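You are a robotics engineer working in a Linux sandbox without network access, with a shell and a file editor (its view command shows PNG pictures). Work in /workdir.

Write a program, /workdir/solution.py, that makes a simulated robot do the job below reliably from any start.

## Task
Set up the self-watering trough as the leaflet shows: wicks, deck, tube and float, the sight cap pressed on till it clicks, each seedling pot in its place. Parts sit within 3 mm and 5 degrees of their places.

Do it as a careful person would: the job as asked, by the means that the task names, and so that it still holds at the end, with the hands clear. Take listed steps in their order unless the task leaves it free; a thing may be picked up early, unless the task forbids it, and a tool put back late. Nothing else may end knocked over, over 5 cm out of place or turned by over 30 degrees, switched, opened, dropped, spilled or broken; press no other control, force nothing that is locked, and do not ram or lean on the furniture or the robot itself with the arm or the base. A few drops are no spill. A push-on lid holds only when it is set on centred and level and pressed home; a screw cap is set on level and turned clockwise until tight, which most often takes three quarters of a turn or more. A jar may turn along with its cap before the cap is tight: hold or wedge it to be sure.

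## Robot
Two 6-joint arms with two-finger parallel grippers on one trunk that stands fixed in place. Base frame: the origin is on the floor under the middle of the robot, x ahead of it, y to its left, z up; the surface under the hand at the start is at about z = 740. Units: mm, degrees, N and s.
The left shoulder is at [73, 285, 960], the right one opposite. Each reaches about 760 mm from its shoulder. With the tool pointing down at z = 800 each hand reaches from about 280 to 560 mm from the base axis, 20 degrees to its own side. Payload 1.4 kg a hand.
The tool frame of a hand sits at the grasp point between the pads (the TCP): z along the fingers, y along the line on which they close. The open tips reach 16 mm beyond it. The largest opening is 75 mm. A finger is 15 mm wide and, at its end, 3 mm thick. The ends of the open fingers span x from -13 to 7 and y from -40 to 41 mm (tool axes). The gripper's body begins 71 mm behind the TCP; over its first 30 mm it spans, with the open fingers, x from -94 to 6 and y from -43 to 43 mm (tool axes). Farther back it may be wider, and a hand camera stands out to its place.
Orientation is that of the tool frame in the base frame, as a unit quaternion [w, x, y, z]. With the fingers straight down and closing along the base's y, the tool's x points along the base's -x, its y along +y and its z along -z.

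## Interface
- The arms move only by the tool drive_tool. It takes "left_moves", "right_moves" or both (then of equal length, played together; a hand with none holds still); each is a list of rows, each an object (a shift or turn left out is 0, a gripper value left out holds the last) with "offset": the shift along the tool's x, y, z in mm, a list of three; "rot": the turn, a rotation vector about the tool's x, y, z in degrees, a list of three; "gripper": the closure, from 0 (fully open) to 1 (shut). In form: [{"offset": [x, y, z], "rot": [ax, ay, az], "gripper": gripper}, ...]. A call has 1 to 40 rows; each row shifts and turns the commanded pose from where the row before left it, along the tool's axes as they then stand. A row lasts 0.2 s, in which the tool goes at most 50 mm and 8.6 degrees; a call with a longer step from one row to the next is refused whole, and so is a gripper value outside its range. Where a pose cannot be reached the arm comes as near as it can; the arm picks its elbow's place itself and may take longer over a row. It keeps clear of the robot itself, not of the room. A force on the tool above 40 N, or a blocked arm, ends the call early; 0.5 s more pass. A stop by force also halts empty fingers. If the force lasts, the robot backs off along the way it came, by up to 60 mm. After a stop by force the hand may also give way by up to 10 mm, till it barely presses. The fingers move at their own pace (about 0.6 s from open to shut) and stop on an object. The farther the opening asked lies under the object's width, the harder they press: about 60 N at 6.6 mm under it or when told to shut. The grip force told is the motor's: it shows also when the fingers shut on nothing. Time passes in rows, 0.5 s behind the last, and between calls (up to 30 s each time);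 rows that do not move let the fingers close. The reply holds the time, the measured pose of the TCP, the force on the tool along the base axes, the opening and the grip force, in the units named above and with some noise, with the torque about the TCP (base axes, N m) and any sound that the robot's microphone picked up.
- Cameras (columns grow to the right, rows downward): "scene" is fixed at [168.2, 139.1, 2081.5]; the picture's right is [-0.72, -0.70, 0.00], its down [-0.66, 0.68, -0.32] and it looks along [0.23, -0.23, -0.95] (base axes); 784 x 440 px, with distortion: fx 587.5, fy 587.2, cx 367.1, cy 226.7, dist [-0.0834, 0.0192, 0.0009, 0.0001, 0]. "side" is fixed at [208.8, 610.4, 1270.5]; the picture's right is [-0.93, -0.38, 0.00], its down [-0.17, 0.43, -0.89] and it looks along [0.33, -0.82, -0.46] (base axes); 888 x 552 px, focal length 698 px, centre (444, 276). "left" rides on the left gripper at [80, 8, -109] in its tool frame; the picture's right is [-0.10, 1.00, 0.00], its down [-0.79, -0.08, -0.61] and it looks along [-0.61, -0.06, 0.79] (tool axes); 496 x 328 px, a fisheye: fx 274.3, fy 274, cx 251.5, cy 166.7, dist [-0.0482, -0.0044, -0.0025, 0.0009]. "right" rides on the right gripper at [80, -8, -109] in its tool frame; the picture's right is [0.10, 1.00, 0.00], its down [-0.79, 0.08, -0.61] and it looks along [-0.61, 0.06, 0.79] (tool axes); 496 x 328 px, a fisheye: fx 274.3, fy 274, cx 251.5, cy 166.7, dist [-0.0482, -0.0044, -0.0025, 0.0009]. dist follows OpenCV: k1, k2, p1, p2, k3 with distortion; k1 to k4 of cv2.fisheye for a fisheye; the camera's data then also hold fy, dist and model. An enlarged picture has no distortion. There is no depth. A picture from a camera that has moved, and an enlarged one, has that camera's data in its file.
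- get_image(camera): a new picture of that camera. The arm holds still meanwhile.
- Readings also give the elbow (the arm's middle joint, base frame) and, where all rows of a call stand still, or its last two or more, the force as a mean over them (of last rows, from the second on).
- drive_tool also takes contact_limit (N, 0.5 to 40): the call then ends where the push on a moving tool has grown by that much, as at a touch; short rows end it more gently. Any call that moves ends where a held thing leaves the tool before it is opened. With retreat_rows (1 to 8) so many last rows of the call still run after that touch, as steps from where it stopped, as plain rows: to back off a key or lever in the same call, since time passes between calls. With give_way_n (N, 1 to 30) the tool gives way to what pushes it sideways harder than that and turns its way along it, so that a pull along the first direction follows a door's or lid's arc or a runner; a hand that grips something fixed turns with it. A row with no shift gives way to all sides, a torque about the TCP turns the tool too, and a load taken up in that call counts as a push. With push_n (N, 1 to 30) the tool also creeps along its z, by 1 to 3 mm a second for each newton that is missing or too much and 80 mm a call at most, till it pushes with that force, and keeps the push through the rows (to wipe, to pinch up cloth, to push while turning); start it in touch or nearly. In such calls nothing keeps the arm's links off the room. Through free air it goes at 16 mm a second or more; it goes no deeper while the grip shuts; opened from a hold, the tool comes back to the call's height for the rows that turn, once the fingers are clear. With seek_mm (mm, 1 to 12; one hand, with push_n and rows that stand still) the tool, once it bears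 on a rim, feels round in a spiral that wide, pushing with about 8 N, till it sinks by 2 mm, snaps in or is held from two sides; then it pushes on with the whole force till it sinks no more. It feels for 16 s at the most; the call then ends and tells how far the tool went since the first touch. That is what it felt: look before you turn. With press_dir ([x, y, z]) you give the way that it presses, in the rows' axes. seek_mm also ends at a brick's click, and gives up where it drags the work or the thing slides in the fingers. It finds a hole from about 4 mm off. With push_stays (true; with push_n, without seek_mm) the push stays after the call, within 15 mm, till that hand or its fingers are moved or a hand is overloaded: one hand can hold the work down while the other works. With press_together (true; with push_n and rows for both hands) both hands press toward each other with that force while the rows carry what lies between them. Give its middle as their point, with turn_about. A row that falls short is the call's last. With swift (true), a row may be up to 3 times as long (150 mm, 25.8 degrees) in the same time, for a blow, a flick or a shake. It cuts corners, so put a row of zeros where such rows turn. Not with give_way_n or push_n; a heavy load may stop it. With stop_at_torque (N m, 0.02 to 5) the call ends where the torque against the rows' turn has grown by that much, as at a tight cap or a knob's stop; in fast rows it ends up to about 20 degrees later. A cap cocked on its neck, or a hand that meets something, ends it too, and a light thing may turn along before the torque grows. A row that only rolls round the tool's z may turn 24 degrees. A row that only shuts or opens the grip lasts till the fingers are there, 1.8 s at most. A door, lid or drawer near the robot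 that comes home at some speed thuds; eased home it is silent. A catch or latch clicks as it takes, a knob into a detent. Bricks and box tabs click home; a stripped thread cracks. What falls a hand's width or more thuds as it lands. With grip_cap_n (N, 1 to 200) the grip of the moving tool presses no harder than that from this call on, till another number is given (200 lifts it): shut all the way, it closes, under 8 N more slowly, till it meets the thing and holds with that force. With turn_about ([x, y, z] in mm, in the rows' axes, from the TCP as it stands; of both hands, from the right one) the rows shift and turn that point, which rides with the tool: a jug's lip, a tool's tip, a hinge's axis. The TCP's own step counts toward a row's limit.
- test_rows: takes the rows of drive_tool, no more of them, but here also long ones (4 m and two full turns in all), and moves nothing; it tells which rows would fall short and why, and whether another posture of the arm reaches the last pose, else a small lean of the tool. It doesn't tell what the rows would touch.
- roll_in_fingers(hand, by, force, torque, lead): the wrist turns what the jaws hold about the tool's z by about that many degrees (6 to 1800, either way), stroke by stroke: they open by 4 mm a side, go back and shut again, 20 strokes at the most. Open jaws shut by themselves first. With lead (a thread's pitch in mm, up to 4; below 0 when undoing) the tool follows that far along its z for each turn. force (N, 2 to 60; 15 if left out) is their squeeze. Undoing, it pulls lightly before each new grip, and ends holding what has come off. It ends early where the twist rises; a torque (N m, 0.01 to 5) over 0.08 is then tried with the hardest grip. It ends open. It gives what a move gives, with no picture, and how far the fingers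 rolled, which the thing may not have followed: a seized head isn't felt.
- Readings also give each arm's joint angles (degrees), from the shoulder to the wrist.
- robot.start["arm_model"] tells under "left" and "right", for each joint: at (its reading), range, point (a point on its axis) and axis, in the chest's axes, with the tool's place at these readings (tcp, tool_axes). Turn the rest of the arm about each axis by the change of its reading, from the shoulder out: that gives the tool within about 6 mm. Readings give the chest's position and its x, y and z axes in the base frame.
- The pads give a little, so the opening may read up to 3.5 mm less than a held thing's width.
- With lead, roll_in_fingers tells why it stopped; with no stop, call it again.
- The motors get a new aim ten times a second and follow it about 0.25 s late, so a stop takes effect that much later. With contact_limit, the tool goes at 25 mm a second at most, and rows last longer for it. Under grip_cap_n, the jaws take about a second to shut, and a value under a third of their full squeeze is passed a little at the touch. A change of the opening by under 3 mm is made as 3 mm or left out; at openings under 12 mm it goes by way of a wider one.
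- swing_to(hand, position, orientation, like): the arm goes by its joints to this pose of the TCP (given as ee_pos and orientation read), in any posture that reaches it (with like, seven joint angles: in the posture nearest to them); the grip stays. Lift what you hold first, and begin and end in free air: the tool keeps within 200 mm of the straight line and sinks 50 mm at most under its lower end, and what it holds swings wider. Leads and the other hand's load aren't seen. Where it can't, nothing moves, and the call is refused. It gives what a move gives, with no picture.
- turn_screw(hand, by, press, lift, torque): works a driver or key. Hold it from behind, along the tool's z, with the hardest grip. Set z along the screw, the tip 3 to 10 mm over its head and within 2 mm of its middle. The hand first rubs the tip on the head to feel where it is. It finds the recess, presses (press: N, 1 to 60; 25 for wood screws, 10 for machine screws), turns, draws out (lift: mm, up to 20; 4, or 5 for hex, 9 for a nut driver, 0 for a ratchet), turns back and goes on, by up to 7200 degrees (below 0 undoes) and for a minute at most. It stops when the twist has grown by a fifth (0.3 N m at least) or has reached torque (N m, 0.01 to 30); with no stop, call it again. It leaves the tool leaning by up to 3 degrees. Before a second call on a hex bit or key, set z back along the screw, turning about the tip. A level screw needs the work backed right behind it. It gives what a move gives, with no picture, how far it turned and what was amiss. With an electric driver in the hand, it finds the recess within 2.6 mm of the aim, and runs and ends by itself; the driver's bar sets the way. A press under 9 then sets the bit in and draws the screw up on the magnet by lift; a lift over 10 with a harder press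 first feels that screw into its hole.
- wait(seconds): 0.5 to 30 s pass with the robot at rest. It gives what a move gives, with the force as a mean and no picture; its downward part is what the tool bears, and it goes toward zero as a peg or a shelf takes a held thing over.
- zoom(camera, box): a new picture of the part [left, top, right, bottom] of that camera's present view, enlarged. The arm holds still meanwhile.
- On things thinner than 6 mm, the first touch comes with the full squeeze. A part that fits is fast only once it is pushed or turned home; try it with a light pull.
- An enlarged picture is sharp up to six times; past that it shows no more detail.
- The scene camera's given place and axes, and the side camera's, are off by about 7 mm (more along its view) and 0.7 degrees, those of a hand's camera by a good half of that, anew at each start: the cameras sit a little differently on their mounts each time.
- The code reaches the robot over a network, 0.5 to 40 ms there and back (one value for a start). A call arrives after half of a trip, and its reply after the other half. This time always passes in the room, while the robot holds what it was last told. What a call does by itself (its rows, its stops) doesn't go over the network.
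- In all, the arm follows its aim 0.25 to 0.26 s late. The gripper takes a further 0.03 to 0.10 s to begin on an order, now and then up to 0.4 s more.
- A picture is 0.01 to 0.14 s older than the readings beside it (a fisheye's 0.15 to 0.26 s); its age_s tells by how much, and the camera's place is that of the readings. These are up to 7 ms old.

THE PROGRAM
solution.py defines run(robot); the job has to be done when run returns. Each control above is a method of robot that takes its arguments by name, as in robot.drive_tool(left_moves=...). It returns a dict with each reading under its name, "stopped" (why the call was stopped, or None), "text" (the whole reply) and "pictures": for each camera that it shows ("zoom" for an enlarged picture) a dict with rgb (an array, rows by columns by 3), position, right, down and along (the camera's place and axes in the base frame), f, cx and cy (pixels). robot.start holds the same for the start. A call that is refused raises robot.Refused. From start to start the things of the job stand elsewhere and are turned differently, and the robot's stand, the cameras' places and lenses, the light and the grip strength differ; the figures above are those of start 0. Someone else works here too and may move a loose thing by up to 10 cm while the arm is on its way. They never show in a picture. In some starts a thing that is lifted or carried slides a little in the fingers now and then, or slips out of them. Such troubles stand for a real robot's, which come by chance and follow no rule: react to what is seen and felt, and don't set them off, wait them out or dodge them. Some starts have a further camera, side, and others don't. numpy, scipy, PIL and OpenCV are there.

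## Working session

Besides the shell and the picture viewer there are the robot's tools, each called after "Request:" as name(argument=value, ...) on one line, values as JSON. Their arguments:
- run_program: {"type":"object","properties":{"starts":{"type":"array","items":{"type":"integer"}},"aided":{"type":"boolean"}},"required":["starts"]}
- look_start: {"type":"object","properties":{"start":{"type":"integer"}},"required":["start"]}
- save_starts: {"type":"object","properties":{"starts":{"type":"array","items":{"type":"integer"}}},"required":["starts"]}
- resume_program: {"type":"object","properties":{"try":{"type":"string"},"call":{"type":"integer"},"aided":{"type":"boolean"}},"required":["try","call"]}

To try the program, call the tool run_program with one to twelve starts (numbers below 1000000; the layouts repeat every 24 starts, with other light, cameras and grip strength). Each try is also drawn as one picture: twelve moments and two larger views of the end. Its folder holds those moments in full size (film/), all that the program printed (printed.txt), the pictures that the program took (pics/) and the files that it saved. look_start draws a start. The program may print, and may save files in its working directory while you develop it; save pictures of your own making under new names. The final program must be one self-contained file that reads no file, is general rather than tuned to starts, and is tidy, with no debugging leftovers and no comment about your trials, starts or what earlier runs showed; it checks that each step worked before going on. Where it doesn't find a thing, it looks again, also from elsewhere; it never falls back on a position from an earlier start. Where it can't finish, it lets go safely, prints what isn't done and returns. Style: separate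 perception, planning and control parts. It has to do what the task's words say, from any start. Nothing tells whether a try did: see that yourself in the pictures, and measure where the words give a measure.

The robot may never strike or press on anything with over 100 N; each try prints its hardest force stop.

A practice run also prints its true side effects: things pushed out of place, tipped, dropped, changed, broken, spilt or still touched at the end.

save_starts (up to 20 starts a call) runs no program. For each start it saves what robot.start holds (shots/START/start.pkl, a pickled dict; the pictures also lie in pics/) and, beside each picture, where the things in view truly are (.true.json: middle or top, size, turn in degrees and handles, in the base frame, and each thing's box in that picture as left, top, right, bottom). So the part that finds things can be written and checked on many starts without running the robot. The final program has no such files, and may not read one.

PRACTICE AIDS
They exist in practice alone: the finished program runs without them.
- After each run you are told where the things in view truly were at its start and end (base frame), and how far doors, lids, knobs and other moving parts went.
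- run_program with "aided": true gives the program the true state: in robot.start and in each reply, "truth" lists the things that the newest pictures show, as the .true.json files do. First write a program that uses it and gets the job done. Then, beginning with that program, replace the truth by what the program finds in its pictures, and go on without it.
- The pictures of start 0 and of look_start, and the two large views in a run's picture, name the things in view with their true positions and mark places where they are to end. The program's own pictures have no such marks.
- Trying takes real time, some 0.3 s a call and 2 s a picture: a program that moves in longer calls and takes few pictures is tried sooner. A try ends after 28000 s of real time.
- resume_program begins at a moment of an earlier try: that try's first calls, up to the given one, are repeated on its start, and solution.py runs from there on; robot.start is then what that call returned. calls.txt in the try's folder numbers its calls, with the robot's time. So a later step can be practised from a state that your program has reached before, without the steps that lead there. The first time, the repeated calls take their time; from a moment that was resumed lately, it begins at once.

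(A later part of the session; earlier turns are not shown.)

Request:
run_program(starts=[472359,290032,523781,508046,186899,139513])

```text
start 472359: the program ran to its end; ended at 694 s after 436 calls; force stops 0; side effects: none; picture: runs/048_start472359/film.png
truly, at the start (base frame, mm): watering trough middle [574.0, -131.0, 771.0], turned -95.0 degrees; clay wick middle [489.0, -196.0, 758.0], turned -80.0 degrees; clay wick middle [350.0, -158.0, 758.0], turned -115.0 degrees; clay wick middle [492.0, -10.0, 758.0], turned -89.0 degrees; pot deck middle [482.0, 161.0, 754.0], turned 156.0 degrees; level tube middle [448.0, -330.0, 775.0], turned -167.0 degrees; level float middle [408.0, -113.0, 789.0], turned -90.0 degrees; pink seedling pot middle [362.0, -277.0, 787.0], turned 146.0 degrees; yellow seedling pot middle [480.0, -66.0, 787.0], turned 87.0 degrees; blue seedling pot middle [462.0, -449.0, 787.0], turned -115.0 degrees; sight cap middle [561.0, -322.0, 755.0], turned -67.0 degrees; parts block middle [408.0, -70.0, 748.0], turned -90.0 degrees; filter screen middle [488.0, -515.0, 757.0], turned -90.0 degrees; valve wheel middle [398.0, -565.0, 753.0], turned -90.0 degrees; filter bowl middle [583.0, -530.0, 767.0], turned -90.0 degrees
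truly, at the end (base frame, mm): watering trough middle [573.0, -131.0, 771.0], turned -95.0 degrees; clay wick middle [577.0, -91.0, 766.0], turned -71.0 degrees; clay wick middle [570.0, -171.0, 766.0], turned -138.0 degrees; clay wick middle [582.0, -33.0, 766.0], turned -42.0 degrees; pot deck middle [574.0, -132.0, 804.0], turned -95.0 degrees; level tube middle [565.0, -228.0, 783.0], turned -156.0 degrees; level float middle [564.0, -228.0, 792.0], turned -120.0 degrees; pink seedling pot middle [582.0, -33.0, 812.0], turned 157.0 degrees; yellow seedling pot middle [578.0, -91.0, 812.0], turned 100.0 degrees; blue seedling pot middle [570.0, -172.0, 812.0], turned -45.0 degrees; sight cap middle [565.0, -228.0, 835.0], turned 136.0 degrees; valve wheel middle [398.0, -565.0, 753.0], turned -90.0 degrees; pressure gauge middle [408.0, -650.0, 755.0], turned -65.0 degrees; plant carton right bottom flap middle [386.0, 635.0, 744.0], turned to -0.0 degrees (shut 90.0, open 0.0); plant carton back bottom flap middle [382.0, 670.0, 751.0], turned to 0.0 degrees (shut 90.0, open 0.0)
truly, parts that move: plant carton back bottom flap turns from 90 (shut) to 0 (open) degrees: 0 at the start, 0 to 0 on the way, 0 at the end; plant carton right bottom flap turns from 90 (shut) to 0 (open) degrees: -0 at the start, -0 to -0 on the way, -0 at the end
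Trouble: the sight cap may have been moved
Trouble: the fingers didn't close well on the sight cap
Trouble: the fingers didn't close well on the sight cap
Trouble: the fingers didn't close well on the sight cap
The trough is set up.

start 290032: the program ran to its end; ended at 485 s after 341 calls; force stops 0; side effects: none; picture: runs/048_start290032/film.png
truly, at the start (base frame, mm): watering trough middle [523.0, -150.0, 771.0], turned -87.0 degrees; clay wick middle [231.0, -172.0, 758.0], turned -25.0 degrees; clay wick middle [380.0, -97.0, 758.0], turned 170.0 degrees; clay wick middle [250.0, -220.0, 758.0], turned -100.0 degrees; pot deck middle [405.0, 130.0, 754.0], turned -136.0 degrees; level tube middle [330.0, -303.0, 775.0], turned 180.0 degrees; level float middle [321.0, -168.0, 789.0], turned -92.0 degrees; pink seedling pot middle [416.0, -433.0, 787.0], turned -54.0 degrees; yellow seedling pot middle [544.0, -382.0, 787.0], turned 28.0 degrees; blue seedling pot middle [413.0, -259.0, 787.0], turned 29.0 degrees; sight cap middle [406.0, -181.0, 755.0], turned 123.0 degrees; parts block middle [323.0, -125.0, 748.0], turned -92.0 degrees; filter screen middle [388.0, -565.0, 757.0], turned -90.0 degrees; filter bowl middle [483.0, -580.0, 767.0], turned -90.0 degrees; valve wheel middle [298.0, -615.0, 753.0], turned -90.0 degrees; address label middle [413.0, 390.0, 815.0], turned -90.0 degrees
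truly, at the end (base frame, mm): watering trough middle [523.0, -150.0, 771.0], turned -87.0 degrees; clay wick middle [525.0, -190.0, 766.0], turned -105.0 degrees; clay wick middle [517.0, -52.0, 766.0], turned 171.0 degrees; clay wick middle [520.0, -111.0, 766.0], turned -150.0 degrees; pot deck middle [522.0, -151.0, 804.0], turned -87.0 degrees; level tube middle [528.0, -248.0, 783.0], turned 162.0 degrees; level float middle [528.0, -248.0, 792.0], turned -113.0 degrees; pink seedling pot middle [516.0, -53.0, 812.0], turned 36.0 degrees; yellow seedling pot middle [519.0, -112.0, 812.0], turned 98.0 degrees; blue seedling pot middle [524.0, -190.0, 812.0], turned 89.0 degrees; sight cap middle [528.0, -248.0, 835.0], turned -163.0 degrees; plant carton back bottom flap middle [282.0, 620.0, 751.0], turned to 0.0 degrees (shut 90.0, open 0.0); plant carton right bottom flap middle [286.0, 585.0, 744.0], turned to -0.0 degrees (shut 90.0, open 0.0); valve wheel middle [298.0, -615.0, 753.0], turned -90.0 degrees; pressure gauge middle [308.0, -700.0, 755.0], turned -65.0 degrees; plant carton back wall middle [376.0, 620.0, 751.0], turned to 178.0 degrees (shut 90.0, open 0.0)
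truly, parts that move: plant carton back bottom flap turns from 90 (shut) to 0 (open) degrees: 0 at the start, 0 to 0 on the way, 0 at the end; plant carton right bottom flap turns from 90 (shut) to 0 (open) degrees: -0 at the start, -0 to -0 on the way, -0 at the end; plant carton right wall turns from 90 (shut) to 0 (open) degrees: 2 at the start, 2 to 2 on the way, 2 at the end; plant carton back wall turns from 90 (shut) to 0 (open) degrees: 178 at the start, 178 to 178 on the way, 178 at the end
Trouble: the tube slipped out of the fingers
The trough is set up.

start 523781: the program ran to its end; ended at 666 s after 328 calls; force stops 0; side effects: none; picture: runs/048_start523781/film.png
truly, at the start (base frame, mm): watering trough middle [492.0, -89.0, 771.0], turned 91.0 degrees; clay wick middle [360.0, -334.0, 758.0], turned 29.0 degrees; clay wick middle [600.0, -108.0, 758.0], turned -74.0 degrees; clay wick middle [465.0, -322.0, 758.0], turned 50.0 degrees; pot deck middle [403.0, 181.0, 754.0], turned 140.0 degrees; level tube middle [470.0, -411.0, 775.0], turned 95.0 degrees; level float middle [275.0, -111.0, 789.0], turned -96.0 degrees; pink seedling pot middle [278.0, -390.0, 787.0], turned 141.0 degrees; yellow seedling pot middle [371.0, -397.0, 787.0], turned -145.0 degrees; blue seedling pot middle [368.0, -126.0, 787.0], turned -124.0 degrees; sight cap middle [380.0, -36.0, 755.0], turned 133.0 degrees; parts block middle [280.0, -68.0, 748.0], turned -96.0 degrees; address label middle [413.0, 390.0, 815.0], turned -90.0 degrees; filter screen middle [388.0, -565.0, 757.0], turned -90.0 degrees; label feeder middle [439.0, 390.0, 777.0], turned -90.0 degrees; filter bowl middle [483.0, -580.0, 767.0], turned -90.0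 degrees
truly, at the end (base frame, mm): watering trough middle [492.0, -89.0, 771.0], turned 91.0 degrees; clay wick middle [491.0, -48.0, 766.0], turned -32.0 degrees; clay wick middle [494.0, -187.0, 766.0], turned -95.0 degrees; clay wick middle [493.0, -129.0, 766.0], turned 70.0 degrees; pot deck middle [491.0, -90.0, 804.0], turned 91.0 degrees; level tube middle [490.0, 9.0, 783.0], turned 146.0 degrees; level float middle [490.0, 9.0, 792.0], turned -67.0 degrees; pink seedling pot middle [492.0, -188.0, 812.0], turned 131.0 degrees; yellow seedling pot middle [491.0, -129.0, 812.0], turned -175.0 degrees; blue seedling pot middle [490.0, -49.0, 812.0], turned -94.0 degrees; sight cap middle [490.0, 9.0, 835.0], turned -148.0 degrees; plant carton back bottom flap middle [282.0, 620.0, 751.0], turned to 0.0 degrees (shut 90.0, open 0.0); plant carton right bottom flap middle [286.0, 585.0, 744.0], turned to -0.0 degrees (shut 90.0, open 0.0); valve wheel middle [298.0, -615.0, 753.0], turned -90.0 degrees; pressure gauge middle [308.0, -700.0, 755.0], turned -65.0 degrees; plant carton back wall middle [376.0, 620.0, 751.0], turned to 178.0 degrees (shut 90.0, open 0.0)
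truly, parts that move: plant carton back bottom flap turns from 90 (shut) to 0 (open) degrees: 0 at the start, 0 to 0 on the way, 0 at the end; plant carton right bottom flap turns from 90 (shut) to 0 (open) degrees: -0 at the start, -0 to -0 on the way, -0 at the end; plant carton back wall turns from 90 (shut) to 0 (open) degrees: 178 at the start, 178 to 178 on the way, 178 at the end; plant carton right wall turns from 90 (shut) to 0 (open) degrees: 2 at the start, 2 to 2 on the way, 2 at the end
The trough is set up.

start 508046: the program ran to its end; ended at 531 s after 356 calls; force stops 0; side effects: none; picture: runs/048_start508046/film.png
truly, at the start (base frame, mm): watering trough middle [568.0, -158.0, 771.0], turned -94.0 degrees; clay wick middle [296.0, -125.0, 758.0], turned -163.0 degrees; clay wick middle [389.0, -311.0, 758.0], turned -19.0 degrees; clay wick middle [419.0, -134.0, 758.0], turned 129.0 degrees; pot deck middle [550.0, 129.0, 754.0], turned -99.0 degrees; level tube middle [576.0, -337.0, 775.0], turned 46.0 degrees; level float middle [358.0, -213.0, 789.0], turned -90.0 degrees; pink seedling pot middle [458.0, -264.0, 787.0], turned 126.0 degrees; yellow seedling pot middle [571.0, -436.0, 787.0], turned 167.0 degrees; blue seedling pot middle [357.0, -397.0, 787.0], turned -47.0 degrees; sight cap middle [267.0, -421.0, 755.0], turned 8.0 degrees; parts block middle [358.0, -170.0, 748.0], turned -90.0 degrees; filter screen middle [438.0, -615.0, 757.0], turned -90.0 degrees; valve wheel middle [348.0, -665.0, 753.0], turned -90.0 degrees; address label middle [463.0, 340.0, 815.0], turned -90.0 degrees; filter bowl middle [533.0, -630.0, 767.0], turned -90.0 degrees
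truly, at the end (base frame, mm): watering trough middle [568.0, -158.0, 771.0], turned -94.0 degrees; clay wick middle [574.0, -61.0, 766.0], turned 137.0 degrees; clay wick middle [565.0, -198.0, 766.0], turned -9.0 degrees; clay wick middle [571.0, -118.0, 766.0], turned 129.0 degrees; pot deck middle [567.0, -159.0, 804.0], turned -94.0 degrees; level tube middle [562.0, -257.0, 783.0], turned 53.0 degrees; level float middle [562.0, -256.0, 792.0], turned -100.0 degrees; pink seedling pot middle [573.0, -60.0, 812.0], turned 145.0 degrees; yellow seedling pot middle [570.0, -118.0, 812.0], turned -121.0 degrees; blue seedling pot middle [566.0, -197.0, 812.0], turned 42.0 degrees; sight cap middle [562.0, -257.0, 835.0], turned -175.0 degrees; plant carton back bottom flap middle [332.0, 570.0, 751.0], turned to 0.0 degrees (shut 90.0, open 0.0); plant carton right bottom flap middle [336.0, 535.0, 744.0], turned to -0.0 degrees (shut 90.0, open 0.0); plant carton front bottom flap middle [332.0, 720.0, 742.0], turned to 0.0 degrees (shut 90.0, open 0.0); plant carton left bottom flap middle [336.0, 755.0, 748.0], turned to 0.0 degrees (shut 90.0, open 0.0); valve wheel middle [348.0, -665.0, 753.0], turned -90.0 degrees
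truly, parts that move: plant carton back bottom flap turns from 90 (shut) to 0 (open) degrees: 0 at the start, 0 to 0 on the way, 0 at the end; plant carton right bottom flap turns from 90 (shut) to 0 (open) degrees: -0 at the start, -0 to -0 on the way, -0 at the end; plant carton front bottom flap turns from 90 (shut) to 0 (open) degrees: 0 at the start, 0 to 0 on the way, 0 at the end; plant carton left bottom flap turns from 90 (shut) to 0 (open) degrees: 0 at the start, 0 to 0 on the way, 0 at the end
Trouble: the yellow pot isn't where it was
The trough is set up.

start 186899: the program ran to its end; ended at 556 s after 365 calls; force stops 0; side effects: none; picture: runs/048_start186899/film.png
truly, at the start (base frame, mm): watering trough middle [546.0, -180.0, 771.0], turned 88.0 degrees; clay wick middle [391.0, -94.0, 758.0], turned 85.0 degrees; clay wick middle [465.0, 238.0, 758.0], turned 3.0 degrees; clay wick middle [426.0, -262.0, 758.0], turned -135.0 degrees; pot deck middle [501.0, 134.0, 754.0], turned 3.0 degrees; level tube middle [466.0, -296.0, 775.0], turned -97.0 degrees; level float middle [327.0, -215.0, 789.0], turned -89.0 degrees; pink seedling pot middle [417.0, -203.0, 787.0], turned -122.0 degrees; yellow seedling pot middle [464.0, -372.0, 787.0], turned -154.0 degrees; blue seedling pot middle [319.0, -365.0, 787.0], turned -77.0 degrees; sight cap middle [393.0, -449.0, 755.0], turned 2.0 degrees; valve wheel middle [348.0, -615.0, 753.0], turned -90.0 degrees; parts block middle [326.0, -172.0, 748.0], turned -89.0 degrees; pressure gauge middle [358.0, -700.0, 755.0], turned -65.0 degrees; filter screen middle [438.0, -565.0, 757.0], turned -90.0 degrees; filter bowl middle [533.0, -580.0, 767.0], turned -90.0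 degrees
truly, at the end (base frame, mm): watering trough middle [546.0, -180.0, 771.0], turned 88.0 degrees; clay wick middle [544.0, -220.0, 766.0], turned 65.0 degrees; clay wick middle [548.0, -140.0, 766.0], turned -46.0 degrees; clay wick middle [542.0, -278.0, 766.0], turned -135.0 degrees; pot deck middle [545.0, -180.0, 804.0], turned 88.0 degrees; level tube middle [551.0, -82.0, 783.0], turned -77.0 degrees; level float middle [550.0, -82.0, 792.0], turned -89.0 degrees; pink seedling pot middle [542.0, -277.0, 812.0], turned 158.0 degrees; yellow seedling pot middle [543.0, -220.0, 812.0], turned -84.0 degrees; blue seedling pot middle [547.0, -139.0, 812.0], turned 13.0 degrees; sight cap middle [551.0, -82.0, 835.0], turned 124.0 degrees; plant carton back bottom flap middle [332.0, 620.0, 751.0], turned to 0.0 degrees (shut 90.0, open 0.0); plant carton right bottom flap middle [336.0, 585.0, 744.0], turned to -0.0 degrees (shut 90.0, open 0.0); valve wheel middle [348.0, -615.0, 753.0], turned -90.0 degrees; pressure gauge middle [358.0, -700.0, 755.0], turned -65.0 degrees; plant carton front bottom flap middle [332.0, 770.0, 742.0], turned to 0.0 degrees (shut 90.0, open 0.0)
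truly, parts that move: plant carton back bottom flap turns from 90 (shut) to 0 (open) degrees: 0 at the start, 0 to 0 on the way, 0 at the end; plant carton right bottom flap turns from 90 (shut) to 0 (open) degrees: -0 at the start, -0 to -0 on the way, -0 at the end; plant carton front bottom flap turns from 90 (shut) to 0 (open) degrees: 0 at the start, 0 to 0 on the way, 0 at the end; plant carton right wall turns from 90 (shut) to 0 (open) degrees: 2 at the start, 2 to 2 on the way, 2 at the end; plant carton right top flap turns from 90 (shut) to 0 (open) degrees: -0 at the start, -0 to -0 on the way, -0 at the end
Trouble: the pink pot may have been moved
The trough is set up.

start 139513: the program ran to its end; ended at 481 s after 337 calls; force stops 0; side effects: none; picture: runs/048_start139513/film.png
truly, at the start (base frame, mm): watering trough middle [538.0, -190.0, 771.0], turned -90.0 degrees; clay wick middle [537.0, -9.0, 758.0], turned -128.0 degrees; clay wick middle [602.0, -278.0, 758.0], turned 133.0 degrees; clay wick middle [322.0, -328.0, 758.0], turned -99.0 degrees; pot deck middle [451.0, 154.0, 754.0], turned 141.0 degrees; level tube middle [403.0, -372.0, 775.0], turned -137.0 degrees; level float middle [348.0, -138.0, 789.0], turned -90.0 degrees; pink seedling pot middle [613.0, -514.0, 787.0], turned -39.0 degrees; yellow seedling pot middle [473.0, -401.0, 787.0], turned 55.0 degrees; blue seedling pot middle [579.0, -421.0, 787.0], turned -3.0 degrees; sight cap middle [301.0, -433.0, 755.0], turned -17.0 degrees; parts block middle [348.0, -95.0, 748.0], turned -90.0 degrees; valve wheel middle [348.0, -665.0, 753.0], turned -90.0 degrees; filter screen middle [438.0, -615.0, 757.0], turned -90.0 degrees;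 pressure gauge middle [358.0, -750.0, 755.0], turned -65.0 degrees; filter bowl middle [533.0, -630.0, 767.0], turned -90.0 degrees
truly, at the end (base frame, mm): watering trough middle [538.0, -190.0, 771.0], turned -90.0 degrees; clay wick middle [538.0, -93.0, 766.0], turned -127.0 degrees; clay wick middle [537.0, -230.0, 766.0], turned -79.0 degrees; pot deck middle [538.0, -190.0, 804.0], turned -90.0 degrees; level tube middle [539.0, -288.0, 783.0], turned -127.0 degrees; level float middle [538.0, -288.0, 792.0], turned -117.0 degrees; pink seedling pot middle [536.0, -93.0, 812.0], turned -59.0 degrees; yellow seedling pot middle [538.0, -151.0, 812.0], turned 115.0 degrees; blue seedling pot middle [537.0, -229.0, 812.0], turned -53.0 degrees; sight cap middle [539.0, -288.0, 835.0], turned 177.0 degrees; plant carton back bottom flap middle [332.0, 570.0, 751.0], turned to 0.0 degrees (shut 90.0, open 0.0); plant carton right bottom flap middle [336.0, 535.0, 744.0], turned to -0.0 degrees (shut 90.0, open 0.0); valve wheel middle [348.0, -665.0, 753.0], turned -90.0 degrees; plant carton front bottom flap middle [332.0, 720.0, 742.0], turned to 0.0 degrees (shut 90.0, open 0.0); plant carton left bottom flap middle [336.0, 755.0, 748.0], turned to 0.0 degrees (shut 90.0, open 0.0); pressure gauge middle [358.0, -750.0, 755.0], turned -65.0 degrees
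truly, parts that move: plant carton back bottom flap turns from 90 (shut) to 0 (open) degrees: 0 at the start, 0 to 0 on the way, 0 at the end; plant carton right bottom flap turns from 90 (shut) to 0 (open) degrees: -0 at the start, -0 to -0 on the way, -0 at the end; plant carton front bottom flap turns from 90 (shut) to 0 (open) degrees: 0 at the start, 0 to 0 on the way, 0 at the end; plant carton right wall turns from 90 (shut) to 0 (open) degrees: 2 at the start, 2 to 2 on the way, 2 at the end; plant carton left bottom flap turns from 90 (shut) to 0 (open) degrees: 0 at the start, 0 to 0 on the way, 0 at the end
The trough is set up.
```

View /workdir/runs/048_start472359/film.png

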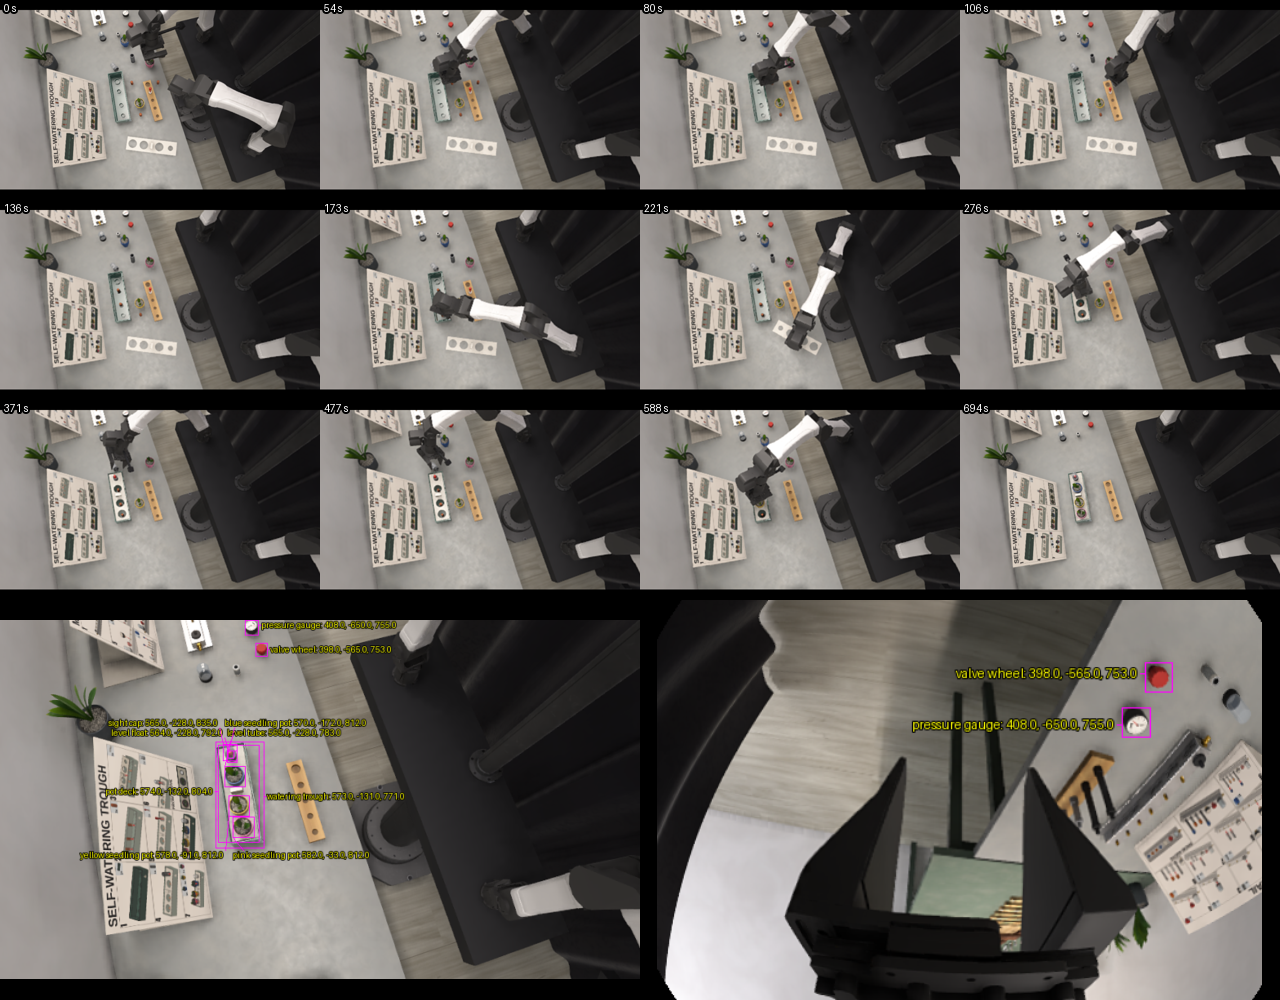

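```bash
cd /workdir; cat dev/sheet.py; grep -n "grip_cap\|gripper" runs/048_start472359/calls.txt | head -5; head -c 1500 runs/048_start472359/calls.txt; ls runs/048_start472359; ls runs/048_start472359/pics | wc -l; cat runs/048_start472359/printed.txt
```

```text
from vm import *
run,a,b=sys.argv[1],float(sys.argv[2]),float(sys.argv[3]); d=rundir(run)
calls=[(int(l.split()[0]),float(l.split()[1])) for l in open(d+'/calls.txt') if 'zoom' in l]
files=sorted(glob.glob(d+'/pics/*_zoom.png'),key=lambda f:int(os.path.basename(f).split('_')[0]))
ims=[]
for (c,t),f in zip(calls[::-1],files[::-1]):
    if a<=t<=b:
        j=json.load(open(f[:-4]+'.json')); im=cv2.imread(f); s=min(320/im.shape[1],240/im.shape[0]); im=cv2.resize(im,None,fx=s,fy=s,interpolation=cv2.INTER_AREA)
        o=np.zeros((240,320,3),np.uint8); o[:im.shape[0],:im.shape[1]]=np.clip(im*1.3,0,255); cv2.putText(o,f"{c} {t:.0f}s",(4,16),0,0.5,(0,255,255),1); ims.insert(0,o)
        print(c,t,np.round(j['position']),np.round(j['along'],2))
ims+=[ims[0]*0]*(-len(ims)%4)
cv2.imwrite('/workdir/v/a.png',np.vstack([np.hstack(ims[i:i+4]) for i in range(0,len(ims),4)]))
1 0.8 s drive_tool
2 0.8 s zoom
3 2.0 s drive_tool
4 2.0 s zoom
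5 6.8 s drive_tool
6 7.5 s drive_tool
7 7.5 s zoom
8 8.5 s drive_tool
9 8.6 s zoom
10 12.3 s drive_tool
11 12.3 s zoom
12 12.3 s zoom
13 12.4 s zoom
14 12.4 s zoom
15 47.3 s drive_tool
16 47.3 s zoom
17 47.3 s zoom
18 53.9 s drive_tool
19 54.8 s drive_tool
20 54.9 s zoom
21 60.1 s drive_tool
22 60.1 s zoom
23 60.1 s zoom
24 60.1 s zoom
25 60.1 s zoom
26 68.6 s drive_tool
27 68.6 s zoom
28 73.3 s drive_tool
29 73.3 s zoom
30 74.4 s drive_tool
31 75.5 s drive_tool
32 76.4 s drive_tool
33 77.3 s drive_tool
34 77.3 s zoom
35 79.6 s drive_tool
36 80.9 s drive_tool
37 84.5 s drive_tool
38 84.5 s zoom
39 84.6 s zoom
40 86.3 s drive_tool
41 87.2 s drive_tool
42 88.1 s drive_tool
43 88.1 s zoom
44 89.8 s drive_tool
45 91.1 s drive_tool
46 91.8 s drive_tool
47 93.3 s drive_tool
48 94.6 s drive_tool
49 94.6 s zoom
50 100.6 s drive_tool
51 101.6 s drive_tool
52 101.6 s zoom
53 105.4 s drive_tool
54 105.4 s zoom
55 106.5 s drive_tool
56 107.4 s drive_tool
57 108.5 s drive_tool
58 109.4 s drive_tool
59 109.4 s zoom
60 110.5 s drive_tool
61 111.5 s drive_tool
62 112.4 s drive_tool
63 114.1 s drive_tool
64 115.5 s drive_tool
65 119.2 s drive_tool
66 119.2 s zoom
67 119.3 s zoom
68 121.2 s drive_tool
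69 122.1 s drive_tool
70 123.0 s drive_tool
71 123.0 s zoom
72 124.9 s drive_tool
73 126.2 s drive_tool
74 126.9 s drive_tool
75 128.4 s drive_tool
76 129.8 s drive_tool
77 129.8 s zoom
78 136.1 s drive_tool
79 142.8 s drive_tool
80 calls.txt
film
film.png
pics
printed.txt
solution.py
292
Trouble: the sight cap may have been moved
Trouble: the fingers didn't close well on the sight cap
Trouble: the fingers didn't close well on the sight cap
Trouble: the fingers didn't close well on the sight cap
The trough is set up.
```

```bash
cd /workdir/dev; python3 sheet.py 048_start472359 325 540
```

```text
325 539.0 [ 437. -162.  848.] [ 0.9  -0.44  0.06]
321 532.6 [ 454. -172.  896.] [ 0.88 -0.43 -0.19]
319 531.5 [ 453. -170.  896.] [ 0.88 -0.43 -0.2 ]
314 526.4 [ 439. -162.  877.] [ 0.89 -0.45  0.05]
311 524.3 [ 438. -163.  878.] [ 0.89 -0.45  0.04]
308 521.9 [ 451. -165.  892.] [ 0.89 -0.44 -0.07]
304 518.6 [ 445. -164.  894.] [ 0.9  -0.44 -0.07]
303 518.5 [ 445. -164.  894.] [ 0.9  -0.44 -0.07]
298 509.8 [ 442. -291.  896.] [ 0.09  0.03 -1.  ]
295 507.4 [ 440. -290.  926.] [ 0.08  0.03 -1.  ]
293 504.9 [ 434. -284.  941.] [ 0.12 -0.01 -0.99]
286 497.1 [ 396. -211.  900.] [ 0.38 -0.49 -0.78]
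281 489.6 [ 527. -263.  880.] [ 0.31 -0.51 -0.8 ]
276 485.4 [ 525. -263.  901.] [ 0.31 -0.5  -0.81]
274 483.4 [ 524. -263.  918.] [ 0.31 -0.51 -0.81]
272 476.9 [ 486. -227.  945.] [ 0.47 -0.45 -0.76]
270 450.4 [ 496.  189. 1766.] [-0.07 -0.25 -0.97]
269 450.4 [ 496.  189. 1766.] [-0.07 -0.25 -0.97]
268 450.3 [ 496.  189. 1766.] [-0.07 -0.25 -0.97]
267 450.3 [ 496.  189. 1766.] [-0.07 -0.25 -0.97]
260 438.5 [ 484. -201.  870.] [ 0.42 -0.57 -0.7 ]
259 438.4 [ 484. -201.  870.] [ 0.42 -0.57 -0.7 ]
255 435.2 [ 483. -201.  894.] [ 0.42 -0.57 -0.7 ]
253 426.3 [ 485. -201.  938.] [ 0.42 -0.58 -0.7 ]
250 399.1 [ 496.  189. 1766.] [-0.07 -0.25 -0.97]
249 399.1 [ 496.  189. 1766.] [-0.07 -0.25 -0.97]
248 399.1 [ 496.  189. 1766.] [-0.07 -0.25 -0.97]
247 399.0 [ 496.  189. 1766.] [-0.07 -0.25 -0.97]
240 385.6 [ 501. -203.  894.] [ 0.53 -0.57 -0.63]
239 385.6 [ 501. -203.  894.] [ 0.53 -0.57 -0.63]
234 380.1 [ 486. -201.  908.] [ 0.46 -0.56 -0.69]
233 380.0 [ 486. -201.  908.] [ 0.46 -0.56 -0.69]
231 371.7 [ 484. -199.  938.] [ 0.43 -0.58 -0.69]
228 345.2 [ 496.  189. 1766.] [-0.07 -0.25 -0.97]
227 345.2 [ 496.  189. 1766.] [-0.07 -0.25 -0.97]
226 345.1 [ 496.  189. 1766.] [-0.07 -0.25 -0.97]
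225 345.1 [ 496.  189. 1766.] [-0.07 -0.25 -0.97]
220 335.8 [ 484. -192.  853.] [ 0.45 -0.69 -0.56]
219 335.8 [ 484. -192.  853.] [ 0.45 -0.69 -0.56]
215 332.5 [ 486. -193.  877.] [ 0.45 -0.7  -0.56]
```

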